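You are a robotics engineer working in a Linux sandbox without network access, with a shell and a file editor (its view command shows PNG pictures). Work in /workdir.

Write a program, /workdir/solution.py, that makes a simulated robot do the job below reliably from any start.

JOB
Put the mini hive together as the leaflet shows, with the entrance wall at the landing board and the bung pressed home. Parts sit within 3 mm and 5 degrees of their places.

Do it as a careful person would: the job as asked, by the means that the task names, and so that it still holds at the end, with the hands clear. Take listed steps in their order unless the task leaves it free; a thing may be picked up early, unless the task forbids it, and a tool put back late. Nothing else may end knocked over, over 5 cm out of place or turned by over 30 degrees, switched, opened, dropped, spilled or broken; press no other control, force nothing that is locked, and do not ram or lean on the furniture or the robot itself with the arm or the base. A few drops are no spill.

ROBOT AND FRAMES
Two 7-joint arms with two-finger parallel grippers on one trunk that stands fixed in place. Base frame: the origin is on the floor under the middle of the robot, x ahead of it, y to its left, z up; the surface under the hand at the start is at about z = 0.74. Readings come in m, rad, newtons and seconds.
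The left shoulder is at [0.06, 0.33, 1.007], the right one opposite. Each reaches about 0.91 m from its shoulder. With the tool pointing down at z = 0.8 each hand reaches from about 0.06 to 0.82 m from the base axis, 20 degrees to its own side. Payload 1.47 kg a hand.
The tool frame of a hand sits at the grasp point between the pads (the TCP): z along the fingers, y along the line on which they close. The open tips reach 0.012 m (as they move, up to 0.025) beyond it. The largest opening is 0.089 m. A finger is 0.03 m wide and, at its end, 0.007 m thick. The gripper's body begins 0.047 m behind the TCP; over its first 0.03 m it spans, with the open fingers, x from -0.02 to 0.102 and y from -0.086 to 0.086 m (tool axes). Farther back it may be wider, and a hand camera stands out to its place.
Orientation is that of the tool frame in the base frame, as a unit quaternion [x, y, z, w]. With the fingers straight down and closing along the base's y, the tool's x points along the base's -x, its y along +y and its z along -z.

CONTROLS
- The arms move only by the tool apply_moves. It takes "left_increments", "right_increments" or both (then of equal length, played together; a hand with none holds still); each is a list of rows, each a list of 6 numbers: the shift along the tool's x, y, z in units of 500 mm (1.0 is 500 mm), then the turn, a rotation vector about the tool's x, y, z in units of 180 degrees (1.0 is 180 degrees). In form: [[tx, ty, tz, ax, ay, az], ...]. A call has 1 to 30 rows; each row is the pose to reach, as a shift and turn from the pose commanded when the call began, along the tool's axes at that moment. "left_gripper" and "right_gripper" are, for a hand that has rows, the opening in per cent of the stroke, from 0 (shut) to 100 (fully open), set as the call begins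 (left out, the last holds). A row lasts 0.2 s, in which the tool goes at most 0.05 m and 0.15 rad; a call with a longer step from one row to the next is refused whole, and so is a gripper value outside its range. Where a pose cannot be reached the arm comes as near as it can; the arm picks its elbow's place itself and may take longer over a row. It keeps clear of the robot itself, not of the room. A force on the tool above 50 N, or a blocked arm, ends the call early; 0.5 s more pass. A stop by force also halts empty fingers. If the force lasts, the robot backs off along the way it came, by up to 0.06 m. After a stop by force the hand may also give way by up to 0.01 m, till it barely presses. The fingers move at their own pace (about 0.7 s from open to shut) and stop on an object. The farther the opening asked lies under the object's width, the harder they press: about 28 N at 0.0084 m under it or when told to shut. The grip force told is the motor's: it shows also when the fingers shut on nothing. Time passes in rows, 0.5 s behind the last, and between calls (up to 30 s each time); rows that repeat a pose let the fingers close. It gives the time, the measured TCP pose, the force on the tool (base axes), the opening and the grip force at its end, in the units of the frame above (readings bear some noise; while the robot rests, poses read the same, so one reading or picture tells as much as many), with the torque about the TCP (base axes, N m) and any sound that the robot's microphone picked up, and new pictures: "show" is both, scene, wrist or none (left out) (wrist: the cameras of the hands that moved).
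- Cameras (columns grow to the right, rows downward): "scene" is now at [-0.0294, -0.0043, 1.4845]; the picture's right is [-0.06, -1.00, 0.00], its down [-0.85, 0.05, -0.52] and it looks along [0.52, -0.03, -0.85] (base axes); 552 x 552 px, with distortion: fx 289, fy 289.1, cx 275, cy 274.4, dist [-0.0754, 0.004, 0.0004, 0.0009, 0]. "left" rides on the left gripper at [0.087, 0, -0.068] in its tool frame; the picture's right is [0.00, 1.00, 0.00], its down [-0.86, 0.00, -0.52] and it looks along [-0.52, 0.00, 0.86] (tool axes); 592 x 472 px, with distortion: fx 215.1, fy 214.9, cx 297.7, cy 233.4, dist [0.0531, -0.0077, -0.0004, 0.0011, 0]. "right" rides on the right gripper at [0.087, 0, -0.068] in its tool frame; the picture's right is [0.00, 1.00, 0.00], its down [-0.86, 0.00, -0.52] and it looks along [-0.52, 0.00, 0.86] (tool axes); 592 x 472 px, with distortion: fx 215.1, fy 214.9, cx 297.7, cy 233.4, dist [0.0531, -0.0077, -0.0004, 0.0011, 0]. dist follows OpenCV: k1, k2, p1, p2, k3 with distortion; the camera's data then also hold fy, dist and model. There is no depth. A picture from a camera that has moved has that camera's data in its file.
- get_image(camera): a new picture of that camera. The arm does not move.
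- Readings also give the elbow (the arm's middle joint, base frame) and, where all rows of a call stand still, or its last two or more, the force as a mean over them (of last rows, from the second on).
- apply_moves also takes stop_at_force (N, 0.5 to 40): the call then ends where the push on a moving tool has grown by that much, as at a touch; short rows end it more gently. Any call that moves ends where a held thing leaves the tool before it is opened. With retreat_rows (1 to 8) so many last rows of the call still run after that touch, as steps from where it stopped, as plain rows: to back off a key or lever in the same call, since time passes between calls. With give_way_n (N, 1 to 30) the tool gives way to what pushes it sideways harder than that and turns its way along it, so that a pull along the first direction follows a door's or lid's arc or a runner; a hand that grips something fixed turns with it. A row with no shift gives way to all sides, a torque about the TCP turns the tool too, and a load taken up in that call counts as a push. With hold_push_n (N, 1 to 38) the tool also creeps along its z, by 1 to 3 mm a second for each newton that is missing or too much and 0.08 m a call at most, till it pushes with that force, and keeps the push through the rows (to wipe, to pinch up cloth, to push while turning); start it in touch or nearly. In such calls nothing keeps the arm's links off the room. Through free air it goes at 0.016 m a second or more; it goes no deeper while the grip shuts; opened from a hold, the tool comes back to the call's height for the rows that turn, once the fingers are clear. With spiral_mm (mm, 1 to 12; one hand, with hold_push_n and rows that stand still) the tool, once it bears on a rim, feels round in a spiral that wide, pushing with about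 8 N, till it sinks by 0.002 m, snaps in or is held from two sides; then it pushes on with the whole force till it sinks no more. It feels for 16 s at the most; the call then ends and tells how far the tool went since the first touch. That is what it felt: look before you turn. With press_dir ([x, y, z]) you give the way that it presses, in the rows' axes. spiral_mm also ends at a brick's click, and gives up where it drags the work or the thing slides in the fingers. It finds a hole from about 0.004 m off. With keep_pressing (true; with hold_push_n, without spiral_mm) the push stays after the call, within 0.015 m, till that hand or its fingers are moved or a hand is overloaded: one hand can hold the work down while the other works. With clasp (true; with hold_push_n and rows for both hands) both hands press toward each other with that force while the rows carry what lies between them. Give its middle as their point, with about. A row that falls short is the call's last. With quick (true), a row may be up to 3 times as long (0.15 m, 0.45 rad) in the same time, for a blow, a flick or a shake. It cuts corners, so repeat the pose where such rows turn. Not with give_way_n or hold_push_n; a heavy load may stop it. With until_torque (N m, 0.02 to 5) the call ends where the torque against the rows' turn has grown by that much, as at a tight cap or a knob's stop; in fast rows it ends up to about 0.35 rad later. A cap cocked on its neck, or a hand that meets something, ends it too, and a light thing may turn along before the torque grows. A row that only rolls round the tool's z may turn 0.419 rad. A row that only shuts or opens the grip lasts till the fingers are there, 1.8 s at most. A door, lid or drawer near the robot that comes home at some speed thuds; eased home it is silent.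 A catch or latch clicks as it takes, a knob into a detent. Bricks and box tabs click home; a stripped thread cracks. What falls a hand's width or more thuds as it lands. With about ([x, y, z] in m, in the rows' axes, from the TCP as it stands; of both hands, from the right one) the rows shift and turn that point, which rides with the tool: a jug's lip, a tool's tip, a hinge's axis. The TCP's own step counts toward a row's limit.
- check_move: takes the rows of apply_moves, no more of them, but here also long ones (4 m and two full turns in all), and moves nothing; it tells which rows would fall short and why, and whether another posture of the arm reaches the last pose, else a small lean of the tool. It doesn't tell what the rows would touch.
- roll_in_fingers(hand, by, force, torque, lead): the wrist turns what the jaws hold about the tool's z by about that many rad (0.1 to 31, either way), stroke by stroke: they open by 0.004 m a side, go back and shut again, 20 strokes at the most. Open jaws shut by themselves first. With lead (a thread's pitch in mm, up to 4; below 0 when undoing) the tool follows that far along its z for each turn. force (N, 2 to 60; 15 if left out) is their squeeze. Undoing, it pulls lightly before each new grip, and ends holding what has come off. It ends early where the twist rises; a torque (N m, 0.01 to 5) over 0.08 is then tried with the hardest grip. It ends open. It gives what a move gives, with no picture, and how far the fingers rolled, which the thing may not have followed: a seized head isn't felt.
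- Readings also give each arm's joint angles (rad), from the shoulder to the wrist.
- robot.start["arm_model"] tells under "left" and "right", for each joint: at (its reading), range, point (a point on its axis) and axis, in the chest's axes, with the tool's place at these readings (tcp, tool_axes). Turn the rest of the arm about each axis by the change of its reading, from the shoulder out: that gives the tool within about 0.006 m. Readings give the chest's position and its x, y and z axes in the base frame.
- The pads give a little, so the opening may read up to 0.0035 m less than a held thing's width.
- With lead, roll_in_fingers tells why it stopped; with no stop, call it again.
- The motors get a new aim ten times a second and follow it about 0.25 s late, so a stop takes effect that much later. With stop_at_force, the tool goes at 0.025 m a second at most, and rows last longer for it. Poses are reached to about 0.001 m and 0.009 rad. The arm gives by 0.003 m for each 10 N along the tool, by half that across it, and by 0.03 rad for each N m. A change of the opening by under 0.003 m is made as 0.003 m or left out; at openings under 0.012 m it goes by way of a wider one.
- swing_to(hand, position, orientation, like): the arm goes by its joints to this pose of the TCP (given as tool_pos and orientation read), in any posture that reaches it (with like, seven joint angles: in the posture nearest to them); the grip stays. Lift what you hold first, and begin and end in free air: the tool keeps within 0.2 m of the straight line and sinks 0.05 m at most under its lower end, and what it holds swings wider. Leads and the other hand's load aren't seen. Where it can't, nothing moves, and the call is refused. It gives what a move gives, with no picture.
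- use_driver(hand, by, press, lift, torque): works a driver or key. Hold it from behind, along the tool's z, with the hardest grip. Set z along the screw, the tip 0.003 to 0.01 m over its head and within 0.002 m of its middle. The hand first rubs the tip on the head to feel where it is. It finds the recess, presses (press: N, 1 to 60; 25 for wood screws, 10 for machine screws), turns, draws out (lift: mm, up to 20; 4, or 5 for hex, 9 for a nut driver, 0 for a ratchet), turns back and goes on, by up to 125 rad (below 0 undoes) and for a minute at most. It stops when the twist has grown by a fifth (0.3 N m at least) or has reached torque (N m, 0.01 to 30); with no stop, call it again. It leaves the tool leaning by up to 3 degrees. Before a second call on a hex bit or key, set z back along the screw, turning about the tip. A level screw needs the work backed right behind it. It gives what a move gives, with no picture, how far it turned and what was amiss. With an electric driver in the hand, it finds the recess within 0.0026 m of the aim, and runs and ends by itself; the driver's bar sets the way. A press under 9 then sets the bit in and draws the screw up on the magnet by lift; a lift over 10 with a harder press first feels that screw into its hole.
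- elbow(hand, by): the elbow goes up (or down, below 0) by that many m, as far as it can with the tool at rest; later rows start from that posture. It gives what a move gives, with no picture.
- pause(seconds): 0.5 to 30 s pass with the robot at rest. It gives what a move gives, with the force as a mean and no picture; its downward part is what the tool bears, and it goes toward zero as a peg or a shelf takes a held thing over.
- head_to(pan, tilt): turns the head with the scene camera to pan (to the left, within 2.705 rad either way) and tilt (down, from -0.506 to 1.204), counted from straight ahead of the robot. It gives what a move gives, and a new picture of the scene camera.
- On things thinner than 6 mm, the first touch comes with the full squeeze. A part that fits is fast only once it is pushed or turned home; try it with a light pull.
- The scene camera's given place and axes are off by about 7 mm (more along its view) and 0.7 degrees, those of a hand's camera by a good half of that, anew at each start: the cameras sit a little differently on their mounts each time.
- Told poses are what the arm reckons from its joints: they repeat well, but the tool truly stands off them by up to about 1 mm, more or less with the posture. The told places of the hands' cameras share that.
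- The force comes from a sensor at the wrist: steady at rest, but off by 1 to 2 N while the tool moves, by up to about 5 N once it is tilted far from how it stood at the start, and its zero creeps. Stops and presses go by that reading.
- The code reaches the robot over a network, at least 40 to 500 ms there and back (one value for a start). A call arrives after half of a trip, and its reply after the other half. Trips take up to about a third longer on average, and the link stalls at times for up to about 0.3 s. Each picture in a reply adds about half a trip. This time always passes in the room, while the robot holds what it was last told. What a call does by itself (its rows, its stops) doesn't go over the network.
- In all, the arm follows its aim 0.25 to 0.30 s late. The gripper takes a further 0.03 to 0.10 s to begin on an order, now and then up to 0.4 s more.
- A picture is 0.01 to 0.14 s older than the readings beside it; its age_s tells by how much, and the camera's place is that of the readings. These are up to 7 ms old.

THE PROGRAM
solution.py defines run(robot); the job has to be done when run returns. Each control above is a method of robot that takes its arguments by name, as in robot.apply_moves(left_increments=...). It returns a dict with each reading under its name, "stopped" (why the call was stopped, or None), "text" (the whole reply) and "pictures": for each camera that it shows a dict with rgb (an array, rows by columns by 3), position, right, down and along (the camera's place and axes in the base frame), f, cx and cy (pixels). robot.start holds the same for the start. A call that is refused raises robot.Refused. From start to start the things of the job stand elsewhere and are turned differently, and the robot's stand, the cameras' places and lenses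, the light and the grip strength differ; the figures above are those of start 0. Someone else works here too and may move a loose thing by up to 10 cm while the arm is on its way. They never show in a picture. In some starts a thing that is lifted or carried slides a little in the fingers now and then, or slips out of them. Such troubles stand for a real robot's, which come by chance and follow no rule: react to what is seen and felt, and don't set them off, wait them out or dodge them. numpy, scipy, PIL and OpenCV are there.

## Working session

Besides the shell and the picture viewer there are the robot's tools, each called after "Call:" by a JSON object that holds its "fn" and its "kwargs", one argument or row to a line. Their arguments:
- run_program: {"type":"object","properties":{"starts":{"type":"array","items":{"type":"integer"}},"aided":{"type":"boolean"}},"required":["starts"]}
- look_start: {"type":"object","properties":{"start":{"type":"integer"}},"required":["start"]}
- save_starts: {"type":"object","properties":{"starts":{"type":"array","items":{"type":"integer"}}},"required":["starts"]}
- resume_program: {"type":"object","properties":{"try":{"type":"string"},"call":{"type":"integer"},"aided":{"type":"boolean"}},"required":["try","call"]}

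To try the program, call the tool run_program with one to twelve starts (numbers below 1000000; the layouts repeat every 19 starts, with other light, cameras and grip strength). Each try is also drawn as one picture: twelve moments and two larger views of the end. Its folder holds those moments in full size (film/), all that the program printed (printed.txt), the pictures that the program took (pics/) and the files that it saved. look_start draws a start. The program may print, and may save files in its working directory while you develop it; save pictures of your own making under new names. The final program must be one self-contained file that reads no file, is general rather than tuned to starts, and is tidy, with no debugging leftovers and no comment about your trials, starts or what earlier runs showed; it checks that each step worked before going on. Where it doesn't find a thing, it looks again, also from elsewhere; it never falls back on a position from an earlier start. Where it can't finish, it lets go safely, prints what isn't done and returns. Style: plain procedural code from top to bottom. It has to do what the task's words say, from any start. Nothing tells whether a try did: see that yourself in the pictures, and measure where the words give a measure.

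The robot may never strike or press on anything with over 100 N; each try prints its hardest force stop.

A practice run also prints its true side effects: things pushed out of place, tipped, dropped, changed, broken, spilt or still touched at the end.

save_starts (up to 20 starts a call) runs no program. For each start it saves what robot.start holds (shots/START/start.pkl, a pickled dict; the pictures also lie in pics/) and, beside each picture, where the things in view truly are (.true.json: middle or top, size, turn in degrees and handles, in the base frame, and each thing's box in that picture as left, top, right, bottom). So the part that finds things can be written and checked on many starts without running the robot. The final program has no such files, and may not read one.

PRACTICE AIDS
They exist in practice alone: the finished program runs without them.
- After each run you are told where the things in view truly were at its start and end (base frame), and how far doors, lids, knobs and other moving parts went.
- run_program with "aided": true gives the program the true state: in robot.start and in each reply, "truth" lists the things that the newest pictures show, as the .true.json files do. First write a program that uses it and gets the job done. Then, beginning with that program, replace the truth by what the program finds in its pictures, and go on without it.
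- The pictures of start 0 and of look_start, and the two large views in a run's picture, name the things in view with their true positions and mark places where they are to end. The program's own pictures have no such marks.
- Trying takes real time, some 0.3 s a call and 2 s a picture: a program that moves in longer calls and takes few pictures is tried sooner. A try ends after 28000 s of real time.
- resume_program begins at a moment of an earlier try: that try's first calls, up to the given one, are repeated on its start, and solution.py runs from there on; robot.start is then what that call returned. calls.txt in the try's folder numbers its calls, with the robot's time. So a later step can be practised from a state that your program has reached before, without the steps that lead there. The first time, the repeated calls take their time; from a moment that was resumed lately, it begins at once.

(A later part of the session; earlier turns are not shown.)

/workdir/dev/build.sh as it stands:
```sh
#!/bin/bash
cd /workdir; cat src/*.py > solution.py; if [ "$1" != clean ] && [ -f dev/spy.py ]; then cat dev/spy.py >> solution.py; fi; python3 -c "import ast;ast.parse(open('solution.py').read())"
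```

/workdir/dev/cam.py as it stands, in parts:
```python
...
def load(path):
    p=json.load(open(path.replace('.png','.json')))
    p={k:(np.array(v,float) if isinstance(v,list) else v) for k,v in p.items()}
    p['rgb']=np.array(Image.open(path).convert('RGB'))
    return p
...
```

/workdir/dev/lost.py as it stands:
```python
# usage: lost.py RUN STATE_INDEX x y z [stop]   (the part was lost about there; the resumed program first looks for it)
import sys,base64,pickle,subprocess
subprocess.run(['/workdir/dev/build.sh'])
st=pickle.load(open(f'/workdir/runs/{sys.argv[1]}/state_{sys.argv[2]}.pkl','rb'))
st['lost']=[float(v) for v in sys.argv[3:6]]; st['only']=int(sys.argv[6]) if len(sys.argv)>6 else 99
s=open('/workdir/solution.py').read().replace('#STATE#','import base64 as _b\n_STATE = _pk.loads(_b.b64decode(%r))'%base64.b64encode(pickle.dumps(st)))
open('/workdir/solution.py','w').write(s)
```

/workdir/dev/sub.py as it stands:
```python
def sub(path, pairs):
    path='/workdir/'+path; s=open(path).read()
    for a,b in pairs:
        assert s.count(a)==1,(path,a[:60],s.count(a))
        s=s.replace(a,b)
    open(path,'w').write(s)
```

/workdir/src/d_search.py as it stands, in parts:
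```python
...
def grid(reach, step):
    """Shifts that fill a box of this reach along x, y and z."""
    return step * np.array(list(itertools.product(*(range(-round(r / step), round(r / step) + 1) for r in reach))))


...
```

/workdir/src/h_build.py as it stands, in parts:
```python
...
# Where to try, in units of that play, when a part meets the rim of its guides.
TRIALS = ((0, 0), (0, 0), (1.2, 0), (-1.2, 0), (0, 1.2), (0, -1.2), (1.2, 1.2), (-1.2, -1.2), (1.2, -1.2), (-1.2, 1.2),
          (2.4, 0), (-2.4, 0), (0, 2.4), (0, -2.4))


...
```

```bash
cd /workdir; cp dev/solution_028_clean.py solution.py; grep -v "hive floor\|own \[" runs/042_start138/log.txt | cut -c1-200 | head -120
```

```text
  86   182    swing left
  87   182    TUMBLED#0 first short wall q0.90 n186 [654.7 260.4 776.4] yaw 91.1 tilt 81.3 15.7s TRUE short wall [-3.3  3.4  4.4] 84
  87   182 ==== STATE 2 first short wall
  89   201    fingers 0.0 -> 0.0 F [-0.2, 0.5, 0.0]
  89   201 WATCH right watching [-214.4 -275.8 300.0 | -26.06 134.04 41.78] [-0.7 -0.3  0.3  2.3  1.1  1.1  1.9]
  89   201 PLAN first short wall left None
  91   208 PLAN first short wall right None
  92   211 PLAN first short wall left None
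  93   212 PLAN first short wall right cost 8.6 lean 56 x [-0.3  0.5  0.8] tcp [-14.   0. 101.]
  93   212 PLAN first short wall right cost 35.4 lean 46 x [ 1.  -0.   0.2] tcp [-75.   0.  52.]
  93   212 STAND w10 gape 40 slant 54 room 1.7 [-126.2 -34.5 55.6 | 46.72 80.93 -46.72] lean 0
  94   222 PLAN first short wall left cost 16.1 lean 32 x [ 0.  -0.8  0.5] tcp [-21.   0. 107.]
  94   222 PLAN first short wall left cost 31.2 lean 46 x [ 1.  -0.   0.2] tcp [-75.   0.  52.]
  94   222 STAND w10 gape 40 slant 54 room 1.7 [0.0 247.5 55.6 | -69.28 69.28 69.28] lean 0
  95   233    swing left
  96   233    fit#1 first short wall q0.52 n81 [1.2 1.5 -1.1 | 0.55 -1.47 0.00]
  96   233 MISHAP the first short wall is not where it was
 102   249    swing left
 104   255    swing left
 105   255    TUMBLED#2 first short wall q0.85 n171 [657.7 258.  771.6] yaw -179.8 tilt 83.1 16.3s TRUE short wall [-0.3  1.  -0.4] 84
 107   276    fingers 0.0 -> 0.0 F [-0.4, 0.0, 0.5]
 107   276 PLAN first short wall left None
 108   280 PLAN first short wall right None
 109   283 PLAN first short wall left None
 110   286 PLAN first short wall right None
 111   294 PLAN first short wall left cost 5.6 lean 34 x [0.8 0.  0.6] tcp [ 14.   0. 101.]
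 111   294 PLAN first short wall left cost 29.6 lean 43 x [-1. -0. -0.] tcp [  0.   0. 125.]
 111   294 STAND w10 gape 40 slant 54 room 1.4 [80.0 320.0 0.0 | 0.00 0.00 180.00] lean 0
 114   308    fit#3 first short wall q0.73 n82 [-0.0 -1.1 0.4 | -0.31 -0.16 -0.34]
 115   310    fingers 40.0 -> 39.6 F [-0.3, -0.2, -0.3]
 117   312    fit#4 first short wall q0.79 n102 [-0.5 0.5 -0.3 | -0.01 0.22 0.88]
 119   316    lower free left 0.2 step 5 F [-0.1, -0.2, -0.3] M [0.09, -0.01, -0.02]
 120   317    fingers 0.0 -> 20.8 F [-0.5, -4.8, 3.9]
 125   324    search#6 first short wall q0.69 n67 [654.9 221.4 923.8] yaw -179.7 tilt 2.2 0.2s
 125   324    fit#7 first short wall q0.62 n68 [-1.1 0.0 0.0 | -0.02 0.15 -0.10]
 125   324    fit#8 first short wall q0.78 n71 [-1.3 -1.7 0.8 | -0.73 0.40 -0.03]
 125   324    fit#9 first short wall q0.59 n104 [-1.0 -1.9 -0.3 | -1.21 0.04 -0.02]
 125   324    fit#10 first short wall q0.61 n105 [2.3 0.5 -0.2 | 0.60 -1.33 -0.16]
 125   324    fit#11 first short wall q0.56 n103 [-0.6 1.4 0.1 | 0.41 -0.02 0.06]
 125   324    off seat [-1.8 -8.8 173.5 | -4.73 0.50 0.20] 
 127   326    search#13 first short wall q0.71 n71 [653.  213.6 791.5] yaw -179.7 tilt 4.7 0.2s
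 127   326    fit#14 first short wall q0.70 n68 [-1.4 -1.0 0.8 | -0.60 0.40 0.08]
 127   326    fit#15 first short wall q0.82 n76 [-1.5 0.0 1.3 | 0.17 0.52 0.08]
 127   326    fit#16 first short wall q0.56 n103 [0.8 -1.6 0.0 | -1.04 -0.69 0.27]
 127   326    fit#17 first short wall q0.62 n102 [-0.7 -2.2 1.1 | -0.85 0.16 0.08]
 127   326    fit#18 first short wall q0.56 n103 [0.9 1.1 -0.2 | 0.27 -0.82 0.29]
 127   326    off seat [-0.3 1.6 40.5 | 0.87 0.28 0.07] 
 129   331    lower TOUCH left 16.0 step 1 F [0.1, -0.3, -0.2] M [0.05, -0.09, 0.01]
 130   332    fingers 14.9 -> 15.2 F [-0.1, -0.3, -0.3]
 136   345    swing left
 138   350    swing left
 139   350    TUMBLED#19 first short wall q0.75 n230 [647.2 221.  802.5] yaw 0.2 tilt 0.1 15.9s TRUE short wall [-0.8  1.   0.5] 180
 142   372    fingers 0.0 -> 0.0 F [-0.4, 0.0, 0.2]
 142   372 PLAN first short wall left cost 4.6 lean 34 x [0.8 0.  0.6] tcp [-14.   0. 101.]
 144   377    fit#20 first short wall q0.91 n47 [-0.0 -0.3 0.0 | 0.00 -0.00 0.19]
 145   379    fingers 24.0 -> 23.7 F [0.1, -0.2, -0.2]
 147   380    fit#21 first short wall q0.78 n70 [-0.3 -0.4 -0.3 | 0.00 -0.00 0.05]
 149   383    lower free left -0.5 step 5 F [-0.2, -0.4, -0.4] M [0.06, -0.07, 0.03]
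 150   384    fingers 0.0 -> 10.0 F [0.0, 0.0, -0.4]
 155   391    search#24 first short wall q0.64 n145 [ 641.4 -190.7  898.7] yaw -0.1 tilt 0.5 0.4s
 155   391    fit#25 first short wall q0.62 n129 [0.9 0.2 0.3 | -0.01 -0.09 0.15]
 155   391    off seat [-0.2 0.1 125.9 | -0.21 -0.44 -0.30] 
 157   394    lower free left -0.6 step 5 F [-0.2, -0.4, -0.8] M [0.06, -0.04, 0.03]
 159   394    search#28 first short wall q0.63 n128 [ 642.1 -191.1  882.4] yaw 0.0 tilt 0.8 0.4s
 159   394    fit#29 first short wall q0.53 n127 [0.3 0.1 0.2 | -0.01 -0.06 0.13]
 159   394    off seat [1.1 0.3 110.1 | -0.01 -0.73 -0.30] SLID [-0.9 0.1 -0.5 | -0.12 -0.97 0.06]
 170   408    lower TOUCH left 4.8 step 1 F [0.5, -0.5, 0.2] M [0.06, 0.0, 0.03]
 173   408    search#32 first short wall q0.67 n129 [ 640.  -191.3  883.7] yaw 0.5 tilt 0.8 0.4s
 173   408    fit#33 first short wall q0.64 n128 [0.0 0.2 -0.0 | 0.10 0.05 0.02]
 173   408    off seat [0.1 0.3 110.7 | -0.17 -0.05 0.22] 
 177   415    lower TOUCH left 6.0 step 1 F [0.1, -0.3, 0.0] M [0.02, -0.08, 0.01]
 180   416    search#36 first short wall q0.64 n128 [ 641.1 -191.8  883.1] yaw 0.4 tilt 0.4 0.5s
 180   416    fit#37 first short wall q0.62 n138 [-0.1 0.2 -0.1 | 0.10 0.06 -0.02]
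 180   416    off seat [0.2 -0.5 110.7 | -0.12 -0.29 0.01] 
 184   422    lower free left -0.5 step 1 F [-0.1, 0.0, -0.9] M [0.01, -0.05, 0.0]
 185   428    lower free left -0.3 step 4 F [0.1, -0.7, -0.9] M [0.03, -0.03, 0.03]
 186   430    lower free left 3.5 step 1 F [-1.7, 0.8, 3.2] M [0.17, -0.19, 0.09]
 187   432    fingers 14.5 -> 14.0 F [0.0, -0.1, -0.5]
 192   436    fit#40 first short wall q0.62 n92 [0.1 -0.3 0.2 | 0.01 -0.03 0.06]
 194   440    swing left
 196   446    swing left
 197   446    search#41 first short wall q0.65 n147 [ 642.  -189.1  771.3] yaw 0.9 tilt 1.3 0.9s
 197   446 NOT HOME first short wall [0.9 2.2 -1.1 | 1.18 -0.07 0.53]
 198   450    swing left
 199   451    fingers 0.0 -> 0.0 F [0.2, -0.4, -0.4]
 199   451 WATCH left watching [-260.1 234.8 300.0 | -11.31 164.28 -20.75] [ 0.7 -0.3 -0.3  2.3  0.   0.8 -2.6]
 199   451 PLAN first short wall right cost 0.4 lean 1 x [1. 0. 0.] tcp [ 0.  0. 96.]
 202   458    fit#42 first short wall q0.85 n51 [-0.1 -0.2 -0.1 | 0.00 -0.00 -0.20]
 203   460    fingers 24.0 -> 24.1 F [-0.3, 0.0, 0.3]
 205   461    fit#43 first short wall q0.81 n64 [-0.9 -0.2 -0.2 | 0.00 0.00 -0.35]
 207   465    lower free left -0.5 step 5 F [-0.3, 0.1, 1.0] M [-0.02, -0.05, 0.0]
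 208   466    fingers 0.0 -> 10.0 F [-0.5, -1.9, 0.4]
 213   470    search#46 first short wall q0.70 n152 [ 642.2 -191.8  896. ] yaw 0.0 tilt 0.6 0.5s
 213   470    fit#47 first short wall q0.64 n152 [0.5 0.0 -0.5 | -0.00 -0.03 0.02]
 213   470    off seat [-1.0 -1.5 124.0 | 0.25 0.12 -0.15] 
 215   473    lower free left -0.5 step 5 F [0.1, -0.1, -0.1] M [0.0, 0.02, 0.0]
 217   473    search#50 first short wall q0.61 n163 [ 645.2 -189.5  884.4] yaw 0.1 tilt 1.5 0.5s
 217   473    fit#51 first short wall q0.58 n161 [0.4 0.1 -0.3 | 0.05 -0.01 0.03]
 217   473    off seat [-0.0 1.0 111.2 | 0.30 0.32 -0.14] 
 222   480    lower TOUCH left 5.5 step 1 F [0.0, 0.0, 0.4] M [0.0, -0.05, 0.0]
 225   481    search#54 first short wall q0.61 n163 [ 645.3 -190.5  883.1] yaw 0.1 tilt 2.0 0.4s
 225   481    fit#55 first short wall q0.60 n161 [0.3 -0.0 -0.4 | 0.04 -0.02 0.02]
 225   481    off seat [0.6 0.0 110.3 | 0.28 0.01 -0.13] 
 231   490    lower TOUCH left 5.1 step 1 F [-0.1, 0.3, 0.8] M [-0.08, -0.08, 0.0]
 234   490    search#58 first short wall q0.62 n164 [ 644.9 -190.7  883.5] yaw 0.1 tilt 2.0 0.6s
 234   490    fit#59 first short wall q0.62 n161 [0.5 0.0 -0.3 | 0.05 -0.04 0.02]
 234   490    off seat [0.5 -0.1 110.8 | 0.28 0.01 -0.11] 
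 236   495    lower TOUCH left 4.6 step 1 F [-0.1, -0.1, 0.8] M [0.03, -0.03, 0.01]
 239   496    search#62 first short wall q0.61 n165 [ 646.6 -190.2  883.8] yaw 0.1 tilt 2.3 0.5s
 239   496    fit#63 first short wall q0.59 n161 [0.4 0.1 -0.4 | 0.06 -0.04 0.03]
 239   496    off seat [0.8 0.2 110.8 | 0.29 0.15 -0.12] 
 241   500    lower TOUCH left 5.2 step 1 F [0.1, -0.1, 0.6] M [-0.01, -0.08, 0.0]
 244   501    search#66 first short wall q0.63 n164 [ 644.5 -190.1  883. ] yaw 0.1 tilt 2.1 0.5s
 244   501    fit#67 first short wall q0.63 n160 [0.6 0.1 -0.4 | 0.07 -0.04 -0.04]
 244   501    off seat [-0.1 0.5 110.4 | 0.31 0.17 -0.16] 
 250   510    lower TOUCH left 5.5 step 1 F [-0.2, 0.2, 0.4] M [-0.04, -0.13, 0.0]
 253   510    search#70 first short wall q0.61 n162 [ 645.1 -189.8  884.6] yaw 0.1 tilt 1.8 0.5s
 253   510    fit#71 first short wall q0.61 n161 [0.5 0.0 -0.2 | 0.04 -0.03 0.01]
 253   510    off seat [0.7 0.5 110.7 | 0.27 0.05 -0.15] 
 262   522    lower TOUCH left 5.1 step 1 F [-0.3, -0.1, 1.0] M [-0.02, -0.14, 0.0]
```

```bash
cd /workdir; export OMP_NUM_THREADS=1; grep -v "hive floor\|own \[" runs/042_start138/log.txt | cut -c1-160 | tail -n +121 | grep -v "search#\|fit#"; python3 - <<'E'
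import pickle,numpy as np
np.set_printoptions(precision=1,suppress=True,linewidth=170)
R=pickle.load(open('runs/042_start138/rec.pkl','rb'))
for k in [25,29,33,37,40,41,42,43]+list(range(47,80,4)):
    r=R[k]; p=r['poses']['first short wall']; c=p[:3,:3]@[0,0,.0525]+p[:3,3]; h=r['poses']['hive floor'][:3,3]*1e3
    print(k,r['views'][0]['call'],c*1e3,p[:3,2]*57.3,h,[(t['centre'],t.get('tilt'),t['yaw']) for t in r['truth'] if t['name']=='short wall' and t['centre'][1]<0], [(np.array(t['centre'])*1e3+(19.1,0,-63.5)) for t in r['truth'] if t['name']=='hive floor'])
E
```

```text
 265   523    off seat [0.4 -0.1 111.6 | 0.28 0.14 -0.10] 
 275   535    lower TOUCH left 5.2 step 1 F [0.2, 0.0, 0.7] M [-0.02, -0.07, -0.01]
 278   536    off seat [1.9 1.1 111.0 | 0.29 0.01 -0.24] 
 282   543    lower free left 0.2 step 1 F [-0.3, 0.1, 0.0] M [0.02, -0.04, -0.01]
 283   548    lower free left -0.5 step 4 F [-0.3, -0.1, 0.0] M [0.02, -0.05, -0.01]
 284   551    lower TOUCH left 3.7 step 1 F [-0.4, 0.1, 0.8] M [-0.05, -0.05, -0.01]
 285   552    fingers 14.5 -> 14.0 F [-0.1, 0.0, 0.2]
 289   555 HOME first short wall [-0.6 0.0 -0.3 | 0.08 0.50 0.13]
 289   555 ==== STATE 3 second short wall
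 292   563    fingers 0.0 -> 0.0 F [-0.4, 0.0, 0.2]
 292   563 WATCH right watching [-216.0 -274.9 299.1 | -25.40 134.08 41.51] [-0.6 -0.3  0.2  2.3  1.1  1.1  1.9]
 292   563 PLAN second short wall left cost 0.8 lean 12 x [1.  0.  0.2] tcp [-5.  0. 99.]
 296   573    fingers 24.0 -> 23.7 F [0.0, -0.3, -0.6]
 300   577    lower TOUCH left 33.1 step 5 F [-0.2, -0.5, 0.8] M [0.07, 0.01, 0.02]
 300   577 MISHAP the fingers do not get round the second short wall
 301   578    fingers 28.2 -> 28.9 F [-0.1, -0.2, -0.4]
 310   597    swing left
 311   597    TUMBLED#85 second short wall q0.87 n201 [659.9 320.4 802.5] yaw -179.9 tilt 7.0 15.4s TRUE short wall [-0.1  1.4 -0.5] 8
 313   616    fingers 0.0 -> 0.0 F [0.0, 0.2, 0.1]
 313   616 PLAN second short wall left cost 1.4 lean 14 x [1.  0.  0.2] tcp [20.  0. 99.]
 316   624    fingers 24.0 -> 24.1 F [0.2, -0.1, -0.6]
 320   629    lower free left -0.9 step 5 F [0.2, 0.0, -0.6] M [0.0, 0.02, 0.0]
 321   630    fingers 0.0 -> 10.0 F [-0.3, -1.9, -0.4]
 326   636    off seat [-2.4 0.4 125.6 | 0.12 -0.25 0.04] 
 328   640    lower free left -0.1 step 5 F [0.3, -0.1, -1.2] M [0.03, 0.04, 0.0]
 330   640    off seat [-1.1 -0.0 110.9 | 0.09 0.01 0.04] 
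 333   645    lower free left 0.0 step 1 F [0.4, -0.3, -1.1] M [-0.01, 0.03, -0.03]
 334   651    lower free left 0.0 step 4 F [0.2, -0.3, -1.1] M [0.05, 0.02, 0.0]
 335   653    lower free left 3.9 step 1 F [-2.1, 0.4, 4.6] M [0.09, 0.17, -0.05]
 336   655    fingers 14.5 -> 14.0 F [0.2, 0.2, -0.4]
 341   659 HOME second short wall [0.3 -0.1 0.3 | -0.01 -0.45 0.04]
 341   659 ==== STATE 4 entrance gate
 341   659 MISHAP enough
 345   669 real 725 s, cpu 122 s
25 154 [ 640.2 -190.9  950.4] [-0.4  0.1 57.3] [640.3 -98.8 750.2] [([0.641, -0.191, 0.951], 180, 90.0)] [array([ 640.1, -100. ,  749.5])]
29 158 [ 639.8 -191.3  934.8] [ 0.2 -0.  57.3] [640.6 -99.2 750.5] [([0.641, -0.191, 0.935], 180, 90.0)] [array([ 640.1, -100. ,  749.5])]
33 172 [ 640.7 -191.1  935.6] [-0.1  0.1 57.3] [640.2 -99.3 750.5] [([0.64, -0.192, 0.936], 179, 90.0)] [array([ 640.1, -100. ,  749.5])]
37 179 [ 640.8 -191.7  935.7] [-0.3  0.  57.3] [640.4 -99.1 750.6] [([0.64, -0.192, 0.936], 179, 90.0)] [array([ 640.1, -100. ,  749.5])]
40 191 [ 641.2 -191.7  825.1] [-0.1 -0.1 57.3] [640.5 -99.3 750.5] [([0.642, -0.192, 0.824], 180, 90.0)] [array([ 641.1, -100. ,  749.5])]
41 191 [ 641.9 -190.3  823.8] [-0.1 -1.3 57.3] [640.5 -99.3 750.5] [([0.642, -0.192, 0.824], 180, 90.0)] [array([ 641.1, -100. ,  749.5])]
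42 202 [ 641.8 -190.5  823.7] [-0.1 -1.3 57.3] [640.5 -99.3 750.5] [([0.642, -0.192, 0.824], 180, 90.0)] [array([ 641.1, -100. ,  749.5])]
43 205 [ 640.9 -190.6  823.4] [-0.1 -1.3 57.3] [640.5 -99.3 750.5] [([0.642, -0.192, 0.824], 180, 90.0)] [array([ 641.1, -100. ,  749.5])]
47 212 [ 641.4 -192.2  949.2] [-0.  -0.3 57.3] [642.2 -98.2 750.9] [([0.642, -0.192, 0.95], 180, 90.0)] [array([641.1, -99. , 749.5])]
51 216 [ 642.5 -189.7  935.9] [ 0.1 -0.4 57.3] [642.4 -98.1 750.3] [([0.643, -0.19, 0.937], 180, 90.0)] [array([641.1, -99. , 749.5])]
55 224 [ 642.8 -190.8  935.4] [-0.2 -0.4 57.3] [642.5 -98.2 750.7] [([0.643, -0.191, 0.936], 180, 90.0)] [array([641.1, -99. , 749.5])]
59 233 [ 642.6 -191.   935.8] [-0.3 -0.4 57.3] [642.5 -98.3 750.7] [([0.643, -0.191, 0.936], 180, 90.0)] [array([641.1, -99. , 749.5])]
63 238 [ 643.2 -190.4  935.7] [-0.1 -0.4 57.3] [642.8 -98.  750.6] [([0.644, -0.191, 0.936], 180, 90.0)] [array([641.1, -99. , 749.5])]
67 243 [ 642.  -190.3  935.1] [-0.1 -0.4 57.3] [642.6 -98.2 750.4] [([0.642, -0.19, 0.936], 180, 90.0)] [array([641.1, -99. , 749.5])]
71 252 [ 642.5 -190.1  935.7] [-0.3 -0.4 57.3] [642.3 -98.  750.7] [([0.643, -0.19, 0.936], 180, 90.0)] [array([641.1, -99. , 749.5])]
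75 264 [ 642.7 -190.9  936.3] [-0.1 -0.4 57.3] [642.6 -98.2 750.4] [([0.643, -0.191, 0.936], 180, 90.0)] [array([641.1, -99. , 749.5])]
79 277 [ 643.8 -189.6  935.7] [-0.3 -0.4 57.3] [642.4 -98.  750.4] [([0.644, -0.19, 0.936], 180, 90.0)] [array([641.1, -99. , 749.5])]
```

```bash
cd /workdir; export OMP_NUM_THREADS=1 OPENBLAS_NUM_THREADS=1; python3 - <<'E'
import sys; sys.path.insert(0,'dev')
from sub import sub
sub('src/h_build.py',[('''TRIALS = ((0, 0), (0, 0), (1.2, 0), (-1.2, 0), (0, 1.2), (0, -1.2), (1.2, 1.2), (-1.2, -1.2), (1.2, -1.2), (-1.2, 1.2),
          (2.4, 0), (-2.4, 0), (0, 2.4), (0, -2.4))
''','''TRIALS = [(0, 0), *sorted(grid((3.6, 3.6, 0), 1.2)[:, :2], key=np.linalg.norm)[:29]]
''')])
E
cd dev; python3 -c "
from T import *
print(np.array(TRIALS).tolist())"; cd ..; grep -v "hive floor\|own \[" runs/039_start121/log.txt | awk '/STATE 1 /,0' | cut -c1-170 | head -70
```

```text
[[0.0, 0.0], [0.0, 0.0], [-1.2, 0.0], [0.0, -1.2], [0.0, 1.2], [1.2, 0.0], [-1.2, -1.2], [-1.2, 1.2], [1.2, -1.2], [1.2, 1.2], [-2.4, 0.0], [0.0, -2.4], [0.0, 2.4], [2.4, 0.0], [-2.4, -1.2], [-2.4, 1.2], [-1.2, -2.4], [-1.2, 2.4], [1.2, -2.4], [1.2, 2.4], [2.4, -1.2], [2.4, 1.2], [-2.4, -2.4], [-2.4, 2.4], [2.4, -2.4], [2.4, 2.4], [-3.5999999999999996, 0.0], [0.0, -3.5999999999999996], [0.0, 3.5999999999999996], [3.5999999999999996, 0.0]]
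  50   100 ==== STATE 1 plain long wall
  51   102 PLAN plain long wall left cost 6.9 lean 43 x [ 0.  -0.7  0.7] tcp [-4. 17. 98.]
  54   107    fit#27 plain long wall q0.98 n94 [-0.5 -0.3 -0.1 | 0.00 0.01 -0.06]
  55   109    fingers 32.0 -> 32.4 F [0.0, 0.4, 0.0]
  57   110    fit#28 plain long wall q0.97 n146 [-0.2 0.2 0.2 | 0.00 0.01 0.03]
  59   115    lower free left -0.4 step 5 F [0.2, 0.4, 0.2] M [-0.01, 0.02, 0.01]
  60   116    fingers 0.0 -> 18.0 F [0.1, 0.5, 0.3]
  62   120    STOP apply_moves stopped in row 5 (left hand): the held thing left the tool; the commanded pose is now the measured one
  62   120    TEXT heard: thud
  62   120 MISHAP the left hand was stopped in row 5 (left hand): the held thing left the tool; the commanded pose is now the measured one
  63   121    fingers 22.5 -> 22.9 F [0.0, 0.4, 0.0]
  69   136    swing left
  71   142    swing left
  72   142    TUMBLED#29 plain long wall q0.96 n285 [648.7  59.3 802.8] yaw -180.0 tilt 8.3 20.9s TRUE plain long wall [8.7 0.3 0.8] 8
  74   165    fingers 0.0 -> 0.0 F [-0.3, -0.4, -0.7]
  74   165 PLAN plain long wall left None
  76   171 PLAN plain long wall right cost 12.4 lean 14 x [-0.   1.   0.2] tcp [-4.  5. 97.]
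  77   175 PLAN plain long wall left None
  78   177 PLAN plain long wall right cost 11.0 lean 14 x [-0.   1.   0.2] tcp [-4.  5. 97.]
  81   184    fit#30 plain long wall q0.72 n90 [0.4 -0.0 -0.0 | -0.47 -0.32 0.05]
  82   186    fingers 32.0 -> 32.0 F [-0.3, -0.3, -0.9]
  84   188    fit#31 plain long wall q0.84 n124 [0.3 -0.0 0.2 | -0.11 -0.16 -0.07]
  86   192    lower free left -0.7 step 5 F [-0.7, -0.1, -0.6] M [0.03, -0.11, -0.02]
  87   194    fingers 0.0 -> 18.7 F [-6.9, -2.2, 1.6]
  94   212    fingers 0.0 -> 0.0 F [-0.3, 0.6, -0.1]
  94   212 WATCH left watching [-260.1 234.2 299.1 | -11.50 164.42 -20.91] [ 0.5 -0.2  0.2  2.3  0.1  0.7 -2.4]
  96   212    search#34 plain long wall q0.39 n266 [ 651.1 -197.5  895.7] yaw 0.4 tilt 0.7 0.7s
  96   212    fit#35 plain long wall q0.40 n266 [-0.7 1.4 -1.1 | 0.54 0.07 0.07]
  96   212 MISHAP the plain long wall sits askew in the fingers
  99   229    lower TOUCH left 17.1 step 4 F [-0.8, -0.5, -0.4] M [0.07, -0.13, -0.03]
 101   231    lower TOUCH left 17.2 step 4 F [-0.4, -0.3, -0.2] M [0.08, -0.08, -0.01]
 103   234    lower TOUCH left 16.8 step 4 F [-0.8, -0.6, -0.1] M [0.07, -0.09, -0.01]
 105   236    lower TOUCH left 17.4 step 4 F [-0.7, -0.2, -0.4] M [0.0, -0.05, -0.01]
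 107   238    lower TOUCH left 17.3 step 4 F [-0.9, -0.4, -0.4] M [0.06, -0.09, -0.01]
 108   239    fingers 22.5 -> 22.0 F [-0.7, -0.1, -0.6]
 116   259    swing left
 118   265    swing left
 119   265    TUMBLED#36 plain long wall q0.85 n366 [603.4  56.4 771.9] yaw 2.0 tilt 82.0 23.8s TRUE plain long wall [ 0.4 -0.6 -0.1] 83
 121   287    fingers 0.0 -> 0.0 F [-0.5, -0.1, -0.7]
 121   287 WATCH right watching [-260.1 -234.2 300.0 | 11.50 164.42 20.91] [ 1.2 -1.4 -1.   2.3 -1.   1.5 -2.5]
 121   287 PLAN plain long wall left None
 123   293 PLAN plain long wall right None
 124   296 PLAN plain long wall left None
 125   297 PLAN plain long wall right cost 0.6 lean 0 x [-0.  1.  0.] tcp [-4.  0. 94.]
 125   297 PLAN plain long wall right cost 11.9 lean 28 x [ 0. -1.  0.] tcp [ -4.   0. 107.]
 125   297 STAND w18 gape 48 slant 54 room 1.5 [80.0 220.0 0.0 | 0.00 0.00 -0.00] lean 0
 126   314 PLAN plain long wall left cost 6.8 lean 43 x [ 0.  -0.7  0.7] tcp [-4. 17. 98.]
 126   314 PLAN plain long wall left cost 8.9 lean 28 x [ 0. -1.  0.] tcp [ -4.   0. 107.]
 126   314 STAND w18 gape 48 slant 54 room 1.5 [100.0 240.0 0.0 | 0.00 0.00 -0.00] lean 0
 129   336    fit#37 plain long wall q0.90 n124 [-0.1 -0.3 0.4 | -0.11 -0.96 -0.18]
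 130   338    fingers 48.0 -> 48.8 F [-0.5, 0.8, -0.4]
 132   339    fit#38 plain long wall q0.95 n182 [0.8 -0.1 0.4 | 0.04 0.10 -0.17]
 134   344    lower free left 0.3 step 5 F [-1.0, 1.0, 2.1] M [-0.1, -0.14, -0.07]
 135   345    fingers 0.0 -> 41.9 F [-8.6, 4.0, 11.2]
 135   345 MISHAP the plain long wall is not between the fingers
 136   347    fingers 46.4 -> 46.1 F [-1.6, 0.9, -0.7]
 143   364    swing left
 145   370    swing left
 146   370    TUMBLED#39 plain long wall q0.91 n367 [603.6  55.6 771.5] yaw -0.1 tilt 82.8 1.6s TRUE plain long wall [-0.4 -0.4 -0.5] 83
 148   375    fingers 0.0 -> 0.0 F [-0.6, -0.3, -0.7]
 148   375 PLAN plain long wall left None
 150   380 PLAN plain long wall right None
 151   383 PLAN plain long wall left None
 152   384 PLAN plain long wall right cost 0.8 lean 12 x [-0.   1.   0.2] tcp [-4. -5. 97.]
 152   384 PLAN plain long wall right cost 12.4 lean 29 x [-0.  1.  0.] tcp [ -4. -40. 107.]
 152   384 STAND w18 gape 48 slant 54 room 1.3 [100.0 220.0 0.0 | 0.00 0.00 -0.00] lean 0
 153   402 PLAN plain long wall left cost 6.5 lean 43 x [ 0.  -0.7  0.7] tcp [-4. 17. 98.]
 153   402 PLAN plain long wall left cost 14.7 lean 29 x [-0.  1.  0.] tcp [ -4. -40. 107.]
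 153   402 STAND w18 gape 48 slant 54 room 1.3 [80.0 220.0 0.0 | 0.00 0.00 -0.00] lean 0
 154   419 PLAN plain long wall right cost 0.8 lean 12 x [-0.   1.   0.2] tcp [-4. -5. 97.]
```

```bash
cd /workdir; python3 dev/lost.py 039_start121 1 0.62 0.05 0.85 1
```

```text
(no output)
```

Call:
{"fn": "resume_program", "kwargs": {
  "try": "039_start121",
  "call": 64,
  "aided": true
}}

```text
start 121: the program ran to its end; ended at 278 s after 70 calls; force stops 0; side effects: none; picture: runs/043_start121/film.png
truly, at the start (base frame, m): entrance wall middle [0.574, 0.035, 0.802], turned -90.0 degrees; short wall middle [0.61, 0.213, 0.802], turned -90.0 degrees; plain long wall middle [0.646, 0.035, 0.802], turned 90.0 degrees; short wall middle [0.61, 0.161, 0.802], turned -90.0 degrees; wax frame middle [0.425, 0.205, 0.797], turned -90.0 degrees; wax frame middle [0.425, 0.149, 0.797], turned -90.0 degrees; wax frame middle [0.425, 0.093, 0.797], turned -90.0 degrees; wax frame middle [0.425, 0.037, 0.797], turned -90.0 degrees; frame feeder middle [0.425, -0.019, 0.797], turned -90.0 degrees; entrance gate middle [0.395, -0.16, 0.77], turned -90.0 degrees; crown board middle [0.423, -0.49, 0.761], turned -90.0 degrees; hive roof middle [0.61, -0.49, 0.791], turned -90.0 degrees; cork bung middle [0.322, -0.264, 0.749], turned -20.0 degrees; hive floor middle [0.571, -0.2, 0.813], turned -90.0 degrees; mini hive work board middle [0.52, -0.2, 0.753], turned -90.0 degrees
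truly, at the end (base frame, m): entrance wall middle [0.532, -0.201, 0.824], turned -90.0 degrees; short wall middle [0.61, 0.213, 0.802], turned -90.0 degrees; plain long wall middle [0.648, -0.201, 0.824], turned 90.0 degrees; short wall middle [0.61, 0.167, 0.803], turned -90.0 degrees; wax frame middle [0.425, 0.205, 0.797], turned -90.0 degrees; wax frame middle [0.425, 0.149, 0.797], turned -90.0 degrees; wax frame middle [0.425, 0.093, 0.797], turned -90.0 degrees; wax frame middle [0.425, 0.037, 0.797], turned -90.0 degrees; frame feeder middle [0.425, -0.019, 0.797], turned -90.0 degrees; entrance gate middle [0.395, -0.16, 0.77], turned -90.0 degrees; crown board middle [0.423, -0.49, 0.761], turned -90.0 degrees; hive roof middle [0.61, -0.49, 0.791], turned -90.0 degrees; cork bung middle [0.322, -0.264, 0.749], turned -20.0 degrees
Starting over: the left hand was stopped in row 4 (left hand): the held thing left the tool; the commanded pose is now the measured one.
Stopped: enough. Not put in: first short wall, second short wall, entrance gate, first wax frame, second wax frame, third wax frame, fourth wax frame, frame feeder, crown board, cork bung, hive roof.
```

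Call:
{"fn": "resume_program", "kwargs": {
  "try": "039_start121",
  "call": 109,
  "aided": true
}}

```text
start 121: the program ran to its end; ended at 454 s after 83 calls; force stops 0; side effects: none; picture: runs/044_start121/film.png
truly, at the start (base frame, m): entrance wall middle [0.574, 0.035, 0.802], turned -90.0 degrees; short wall middle [0.61, 0.213, 0.802], turned -90.0 degrees; plain long wall middle [0.646, 0.035, 0.802], turned 90.0 degrees; short wall middle [0.61, 0.161, 0.802], turned -90.0 degrees; wax frame middle [0.425, 0.205, 0.797], turned -90.0 degrees; wax frame middle [0.425, 0.149, 0.797], turned -90.0 degrees; wax frame middle [0.425, 0.093, 0.797], turned -90.0 degrees; wax frame middle [0.425, 0.037, 0.797], turned -90.0 degrees; frame feeder middle [0.425, -0.019, 0.797], turned -90.0 degrees; entrance gate middle [0.395, -0.16, 0.77], turned -90.0 degrees; crown board middle [0.423, -0.49, 0.761], turned -90.0 degrees; hive roof middle [0.61, -0.49, 0.791], turned -90.0 degrees; cork bung middle [0.322, -0.264, 0.749], turned -20.0 degrees; hive floor middle [0.571, -0.2, 0.813], turned -90.0 degrees; mini hive work board middle [0.52, -0.2, 0.753], turned -90.0 degrees
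truly, at the end (base frame, m): entrance wall middle [0.533, -0.201, 0.824], turned -90.0 degrees; short wall middle [0.61, 0.213, 0.802], turned -90.0 degrees; plain long wall middle [0.648, -0.2, 0.824], turned 90.0 degrees; short wall middle [0.61, 0.167, 0.803], turned -90.0 degrees; wax frame middle [0.425, 0.205, 0.797], turned -90.0 degrees; wax frame middle [0.425, 0.149, 0.797], turned -90.0 degrees; wax frame middle [0.425, 0.093, 0.797], turned -90.0 degrees; wax frame middle [0.425, 0.037, 0.797], turned -90.0 degrees; frame feeder middle [0.425, -0.019, 0.797], turned -90.0 degrees; entrance gate middle [0.395, -0.16, 0.77], turned -90.0 degrees; crown board middle [0.423, -0.49, 0.761], turned -90.0 degrees; hive roof middle [0.61, -0.49, 0.791], turned -90.0 degrees; cork bung middle [0.322, -0.264, 0.749], turned -20.0 degrees
Starting over: the left hand was stopped in row 7 (left hand): the held thing left the tool; the commanded pose is now the measured one.
Stopped: enough. Not put in: first short wall, second short wall, entrance gate, first wax frame, second wax frame, third wax frame, fourth wax frame, frame feeder, crown board, cork bung, hive roof.
```

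```bash
cd /workdir; cp dev/solution_028_clean.py solution.py; for r in 043 044; do grep -v "hive floor\|own \[\|search#\|fit#\|None\|WATCH\|swing" runs/${r}_start121/log.txt | cut -c1-150 | head -50; echo; done
```

```text
  58   143    TUMBLED#0 plain long wall q0.89 n364 [640.9  59.2 801.3] yaw -0.1 tilt 8.3 17.7s TRUE plain long wall [ 0.9  0.2 -0.7] 8
  58   143 ==== STATE 1 plain long wall
  60   164    fingers 0.0 -> 0.0 F [-0.7, -0.4, -0.8]
  60   164 PLAN plain long wall left cost 7.8 lean 44 x [-0.1 -0.7  0.7] tcp [-4. 17. 98.]
  63   169    fingers 32.0 -> 31.7 F [0.0, 0.7, 0.2]
  67   173    lower free left 0.5 step 5 F [0.0, 0.7, 0.2] M [-0.04, 0.0, 0.01]
  68   175    fingers 0.0 -> 18.0 F [0.4, 0.6, 0.2]
  70   177    STOP apply_moves stopped in row 4 (left hand): the held thing left the tool; the commanded pose is now the measured one
  70   177 MISHAP the left hand was stopped in row 4 (left hand): the held thing left the tool; the commanded pose is now the measured one
  71   178    fingers 22.5 -> 22.9 F [0.2, 0.6, 0.3]
  80   200    TUMBLED#3 plain long wall q0.92 n435 [640.7  65.3 810.3] yaw -0.5 tilt 10.1 19.2s TRUE plain long wall [0.7 0.3 0.3] 10
  82   223    fingers 0.0 -> 0.0 F [-0.2, 0.0, -0.4]
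  82   223 PLAN plain long wall left cost 7.9 lean 38 x [-0.1 -0.8  0.6] tcp [-4. 42. 98.]
  85   228    fingers 32.0 -> 32.4 F [-0.4, 0.6, 0.0]
  89   232    lower free left 0.6 step 5 F [-0.6, 0.6, -0.1] M [-0.06, -0.07, 0.05]
  90   233    fingers 0.0 -> 18.0 F [-0.7, 0.7, 0.1]
  95   240    off seat [0.3 -0.1 124.0 | 0.15 -0.39 0.02] 
  97   243    lower free left 0.4 step 5 F [-0.4, 0.6, -0.9] M [-0.01, -0.04, 0.04]
  99   243    off seat [0.9 1.5 111.9 | 0.05 -0.33 -0.00] 
 109   256    lower free left 1.7 step 1 F [-0.8, 2.4, 1.6] M [-0.16, -0.01, 0.0]
 110   262    lower free left -1.6 step 4 F [0.0, 0.6, -0.8] M [-0.01, -0.02, 0.04]
 111   264    lower TOUCH left 5.3 step 1 F [0.1, 0.3, 0.3] M [0.03, -0.08, -0.01]
 112   265    fingers 22.5 -> 22.3 F [-0.2, 0.7, -0.2]
 116   268 HOME plain long wall [0.3 0.5 0.2 | 0.09 -0.28 0.02]
 116   268 ==== STATE 2 first short wall
 116   268 MISHAP enough
 120   278 real 228 s, cpu 44 s

  60   264    TUMBLED#0 plain long wall q0.86 n344 [602.8  56.7 771.2] yaw -0.1 tilt 82.9 20.1s TRUE plain long wall [-0.2 -0.3 -0.8] 83
  60   264 ==== STATE 1 plain long wall
  62   288    fingers 0.0 -> 0.0 F [-0.6, -0.2, -0.7]
  66   297 PLAN plain long wall right cost 0.6 lean 0 x [-0.  1.  0.] tcp [-4.  0. 94.]
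  66   297 PLAN plain long wall right cost 11.1 lean 29 x [-0.  1.  0.] tcp [ -4. -20. 107.]
  66   297 STAND w18 gape 48 slant 54 room 0.5 [80.0 220.0 0.0 | 0.00 0.00 -0.00] lean 0
  67   313 PLAN plain long wall left cost 7.2 lean 43 x [ 0.  -0.7  0.7] tcp [-4. 17. 98.]
  67   313 PLAN plain long wall left cost 9.6 lean 29 x [ 0. -1. -0.] tcp [ -4.   0. 107.]
  67   313 STAND w18 gape 48 slant 54 room 0.8 [100.0 240.0 0.0 | 0.00 0.00 -0.00] lean 0
  71   334    fingers 48.0 -> 48.8 F [-0.4, 0.7, -0.4]
  76   341    lower TOUCH left 1.1 step 5 F [-5.5, 2.6, 3.9] M [-0.1, -0.35, -0.05]
  77   342    fingers 0.0 -> 41.2 F [-11.2, 4.8, 10.6]
  83   350    off seat [-0.9 -0.6 173.1 | -0.53 0.44 0.18] 
  84   353    STOP apply_moves stopped in row 7 (left hand): the held thing left the tool; the commanded pose is now the measured one
  84   353 MISHAP the left hand was stopped in row 7 (left hand): the held thing left the tool; the commanded pose is now the measured one
  85   354    fingers 22.5 -> 22.9 F [-0.4, 0.5, -0.3]
  94   376    TUMBLED#10 plain long wall q0.96 n461 [617.4  40.9 802.7] yaw 0.5 tilt 0.6 19.0s TRUE plain long wall [0.4 0.9 0.7] 0
  96   398    fingers 0.0 -> 0.0 F [-0.4, -0.1, -0.8]
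  96   398 PLAN plain long wall left cost 6.3 lean 43 x [-0.  -0.7  0.7] tcp [-4. 17. 98.]
  99   404    fingers 32.0 -> 31.7 F [-0.4, 0.6, -0.2]
 103   408    lower free left 0.1 step 5 F [-0.5, 0.7, -0.1] M [-0.06, -0.04, 0.06]
 104   410    fingers 0.0 -> 18.0 F [0.0, 0.3, 0.2]
 109   415    off seat [1.1 0.2 123.6 | 0.42 -0.36 -0.07] 
 111   419    lower free left -0.2 step 5 F [-0.3, 0.4, -0.9] M [0.0, -0.02, 0.03]
 113   419    off seat [0.4 -0.7 110.4 | 0.02 -0.11 -0.10] 
 123   433    lower free left -0.8 step 1 F [0.0, 0.4, -1.2] M [-0.01, -0.12, 0.02]
 124   438    lower free left 0.3 step 4 F [-0.1, 0.6, -0.9] M [-0.02, -0.06, 0.02]
 125   441    lower TOUCH left 4.3 step 1 F [-0.9, 0.4, 0.5] M [-0.13, -0.1, -0.01]
 126   442    fingers 22.5 -> 22.3 F [-0.4, 0.5, 0.0]
 130   445 HOME plain long wall [0.1 0.8 0.0 | 0.16 -0.25 0.02]
 130   445 ==== STATE 2 first short wall
 130   445 MISHAP enough
 133   454 real 305 s, cpu 76 s
```

```bash
cd /workdir; cat src/a_geometry.py; sed -n '1,60p' src/c_vision.py; awk 'length>135' src/*.py; python3 -m pyflakes --version 2>&1 | head -1
```

```text
"""Put the mini hive together in the leaflet's order.

Every part is known as a set of convex solids. The program finds the parts by fitting the edges of
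these models to its pictures, plans each grasp for reach and clearance, lines the held part up with
the hive by sight, sets it in by feel and looks again before it goes on.

Shapes are written in mm, everything else is in m, rad and N. Poses are 4 x 4 matrices.
"""
import contextlib
import itertools

import cv2
import numpy as np
from scipy.linalg import block_diag
from scipy.spatial import ConvexHull
from scipy.spatial.transform import Rotation

MM = 0.001
DEG = np.pi / 180
X, Y, Z = np.eye(3)


# ---------------------------------------------------------------- poses

def shift(x=0.0, y=0.0, z=0.0):
    pose = np.eye(4)
    pose[:3, 3] = x, y, z
    return pose


def turn(rotvec):
    pose = np.eye(4)
    pose[:3, :3] = Rotation.from_rotvec(rotvec).as_matrix()
    return pose


def twist_pose(twist):
    return shift(*twist[:3]) @ turn(twist[3:])


def twist_between(a, b):
    """The shift and turn from pose a to pose b, in a's axes."""
    step = np.linalg.inv(a) @ b
    return np.r_[step[:3, 3], Rotation.from_matrix(step[:3, :3]).as_rotvec()]


def pose_errors(starts, ends):
    """The shifts and turns from many poses to as many others, along and about the base's axes."""
    turns = Rotation.from_matrix(ends[:, :3, :3] @ starts[:, :3, :3].transpose(0, 2, 1)).as_rotvec()
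    return np.c_[ends[:, :3, 3] - starts[:, :3, 3], turns]


def error_between(a, b):
    return pose_errors(a[None], b[None])[0]


def swivels(start, ends):
    """The angles by which many poses are turned from one."""
    return np.linalg.norm(pose_errors(np.tile(start, (len(ends), 1, 1)), ends)[:, 3:], axis=1)


def apart(a, b, mm, degrees):
    errors = error_between(a, b)
    return np.linalg.norm(errors[:3]) > mm * MM or np.linalg.norm(errors[3:]) > degrees * DEG


def nudged(pose, errors):
    """The pose shifted along the base's axes, and turned about them on the spot."""
    out = turn(errors[3:]) @ pose
    out[:3, 3] = pose[:3, 3] + errors[:3]
    return out


def placed(pose, points):
    return points @ pose[:3, :3].T + pose[:3, 3]


def raised(pose, height):
    return shift(z=height) @ pose


def at_height(pose, height):
    return raised(pose, height - pose[2, 3])


def upright(pose, height):
    """The pose without its tilt, at this height."""
    return shift(*pose[:2, 3], height) @ turn(Z * np.arctan2(pose[1, 0], pose[0, 0]))


def tilted(pose):
    return pose[2, 2] < np.cos(1.5 * DEG)


def unit(v):
    return v / np.maximum(np.linalg.norm(v, axis=-1, keepdims=True), 1e-12)


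def doubt(mm, degrees, pivot=np.eye(4)):
    """How far a pose may be off along and about the axes of a pivot on it, as an inverse covariance."""
    back = pivot[:3, :3].T
    lever = np.block([[back, back @ np.cross(np.eye(3), pivot[:3, 3]).T], [np.zeros((3, 3)), back]])
    sizes = np.r_[np.broadcast_to(mm, 3) * MM, np.broadcast_to(degrees, 3) * DEG]
    return lever.T @ np.diag(1 / sizes ** 2) @ lever


# ---------------------------------------------------------------- solids and shapes

def solid(corners, plain=False):
    """A convex solid. A plain one hides and blocks things, but its edges are not looked for."""
    corners = np.array(corners, float) * MM
    planes = np.unique(ConvexHull(corners).equations.round(7) + 0.0, axis=0)
    return {"corners": corners, "planes": planes, "plain": plain}


def box(xs, ys, zs, plain=False):
    return solid(list(itertools.product(xs, ys, zs)), plain)


def both(half):
    return -half, half


def drum(rings):
    """A body of revolution from (radius, height) pairs."""
    angles = np.arange(24) * 15 * DEG
    return solid([(r * np.cos(a), r * np.sin(a), z) for r, z in rings for a in angles])


def corners_of(solids):
    return np.concatenate([s["corners"] for s in solids])


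def gap_to(solids, points):
    """Roughly the distance of each point from the solids; below 0 inside."""
    columns = points.reshape(-1, 3).T
    gaps = np.min([(s["planes"][:, :3] @ columns + s["planes"][:, 3:]).max(0) for s in solids], axis=0)
    return gaps.reshape(points.shape[:-1])


def edges_of(body, spacing):
    """Rows of point, direction and the two face normals along a solid's edges."""
    planes, corners = body["planes"], body["corners"]
    on_plane = abs(corners @ planes[:, :3].T + planes[:, 3]) < 1e-6
    rows = []
    for i, j in itertools.combinations(range(len(planes)), 2):
        ends = corners[on_plane[:, i] & on_plane[:, j]]
        if len(ends) == 2:
            count = int(np.ceil(np.linalg.norm(ends[1] - ends[0]) / spacing))
            for part in (np.arange(count) + 0.5) / count:
                rows.append([ends[0] + part * (ends[1] - ends[0]), unit(ends[1] - ends[0]), planes[i, :3], planes[j, :3]])
    return np.array(rows)


def shape(solids, marks=()):
    """Solids with the edges that a picture can show: outer ones, and the rims of marks and holes."""
    edges = [edges_of(s, 2.5 * MM) for s in solids if not s["plain"]]
    edges = np.concatenate(edges) if edges else np.zeros((0, 4, 3))
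    point, first, second = edges[:, 0], edges[:, 2], edges[:, 3]
    into_first = unit(first * (first * second).sum(1, keepdims=True) - second)
    into_second = unit(second * (first * second).sum(1, keepdims=True) - first)
    keep = np.ones(len(edges), bool)
    if len(edges):
        for probe in (first + into_first, second + into_second):
            keep &= gap_to(solids, point + 0.15 * MM * probe) > 0
    rows = [edges[keep]]
    for outline, normal in marks:
        outline = np.array(outline, float) * MM
        for a, b in zip(outline, np.roll(outline, -1, axis=0)):
            count = int(np.ceil(np.linalg.norm(b - a) / (2.5 * MM)))
            rows.append([[a + (k + 0.5) / count * (b - a), unit(b - a), normal, normal] for k in range(count)])
    corners = corners_of(solids)
    return {"solids": solids, "edges": np.concatenate(rows), "low": corners.min(0), "high": corners.max(0)}


# ---------------------------------------------------------------- seeing

def new_view(picture, camera, blockers=()):
    """A picture without distortion, with its camera's told pose and the solids that ride before it."""
    height, width = picture["rgb"].shape[:2]
    lens = np.array([[picture["f"], 0, picture["cx"]], [0, picture.get("fy", picture["f"]), picture["cy"]], [0, 0, 1]])
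    bend = np.array(picture.get("dist", np.zeros(5)), float)
    cols, rows = cv2.initUndistortRectifyMap(lens, bend, None, lens, (width, height), cv2.CV_32FC1)
    image = cv2.remap(picture["rgb"].astype(np.float32), cols, rows, cv2.INTER_CUBIC, borderMode=cv2.BORDER_REPLICATE)
    told = shift(*picture["position"])
    told[:3, :3] = Rotation.from_matrix(np.array([picture["right"], picture["down"], picture["along"]]).T).as_matrix()
    return {"image": image.clip(0, 255), "inside": (cols > 2) & (cols < width - 3) & (rows > 2) & (rows < height - 3),
            "lens": lens, "told": told, "camera": camera, "own": np.eye(4), "blockers": list(blockers)}


def eye_of(world, view):
    return view["told"] @ world["mount"][view["camera"]] @ view["own"]


def project(view, eye, points):
    ahead = (points - eye[:3, 3]) @ eye[:3, :3]
    depth = np.where(ahead[..., 2:] > 0.01, ahead[..., 2:], 1e-6)
    return ahead[..., :2] / depth * view["lens"].diagonal()[:2] + view["lens"][:2, 2]


def in_picture(view, pixels):
    height, width = view["inside"].shape
    cols = np.rint(pixels[..., 0].clip(0, width - 1)).astype(int)
    rows = np.rint(pixels[..., 1].clip(0, height - 1)).astype(int)
    return view["inside"][rows, cols] & (cols > 0) & (cols < width - 1) & (rows > 0) & (rows < height - 1)


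def hidden(origin, points, bodies):
    """Which points lie behind one of the bodies, each given as (solids, pose)."""
    out = np.zeros(len(points), bool)
    for solids, pose in bodies:
        back = np.linalg.inv(pose)
        start, ends = placed(back, origin), placed(back, points)
        for body in solids:
            before = body["planes"][:, :3] @ start + body["planes"][:, 3]
            change = body["planes"][:, :3] @ (ends - start).T
            change[abs(change) < 1e-12] = 1e-12
            crossing = -before[:, None] / change
            enter = np.where(change < 0, crossing, 0).max(0)
            leave = np.where(change > 0, crossing, 1).min(0)
            out |= enter < leave
    return out


def bodies_of(world, leave_out=()):
    return [(t["shape"]["solids"], t["pose"]) for name, t in world["things"].items() if name not in leave_out]


def seen_edges(world, view, name, anywhere=False):
    """The points of a thing's edges that this view shows, in its own frame, and the edges' directions.

    With anywhere, the picture's border and the fingers before the camera do not count.
    """
    thing, eye = world["things"][name], eye_of(world, view)
    pose, edges = thing["pose"], thing["shape"]["edges"]
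python3.13: No module named pyflakes
```

```bash
cd /workdir; dev/build.sh clean; cp solution.py dev/solution_045_clean.py; rm -rf dev/src_045; cp -r src dev/src_045; grep -n "truth\|open(\|pickle\|DEV" solution.py; wc -l solution.py
```

```text
1738 solution.py
```

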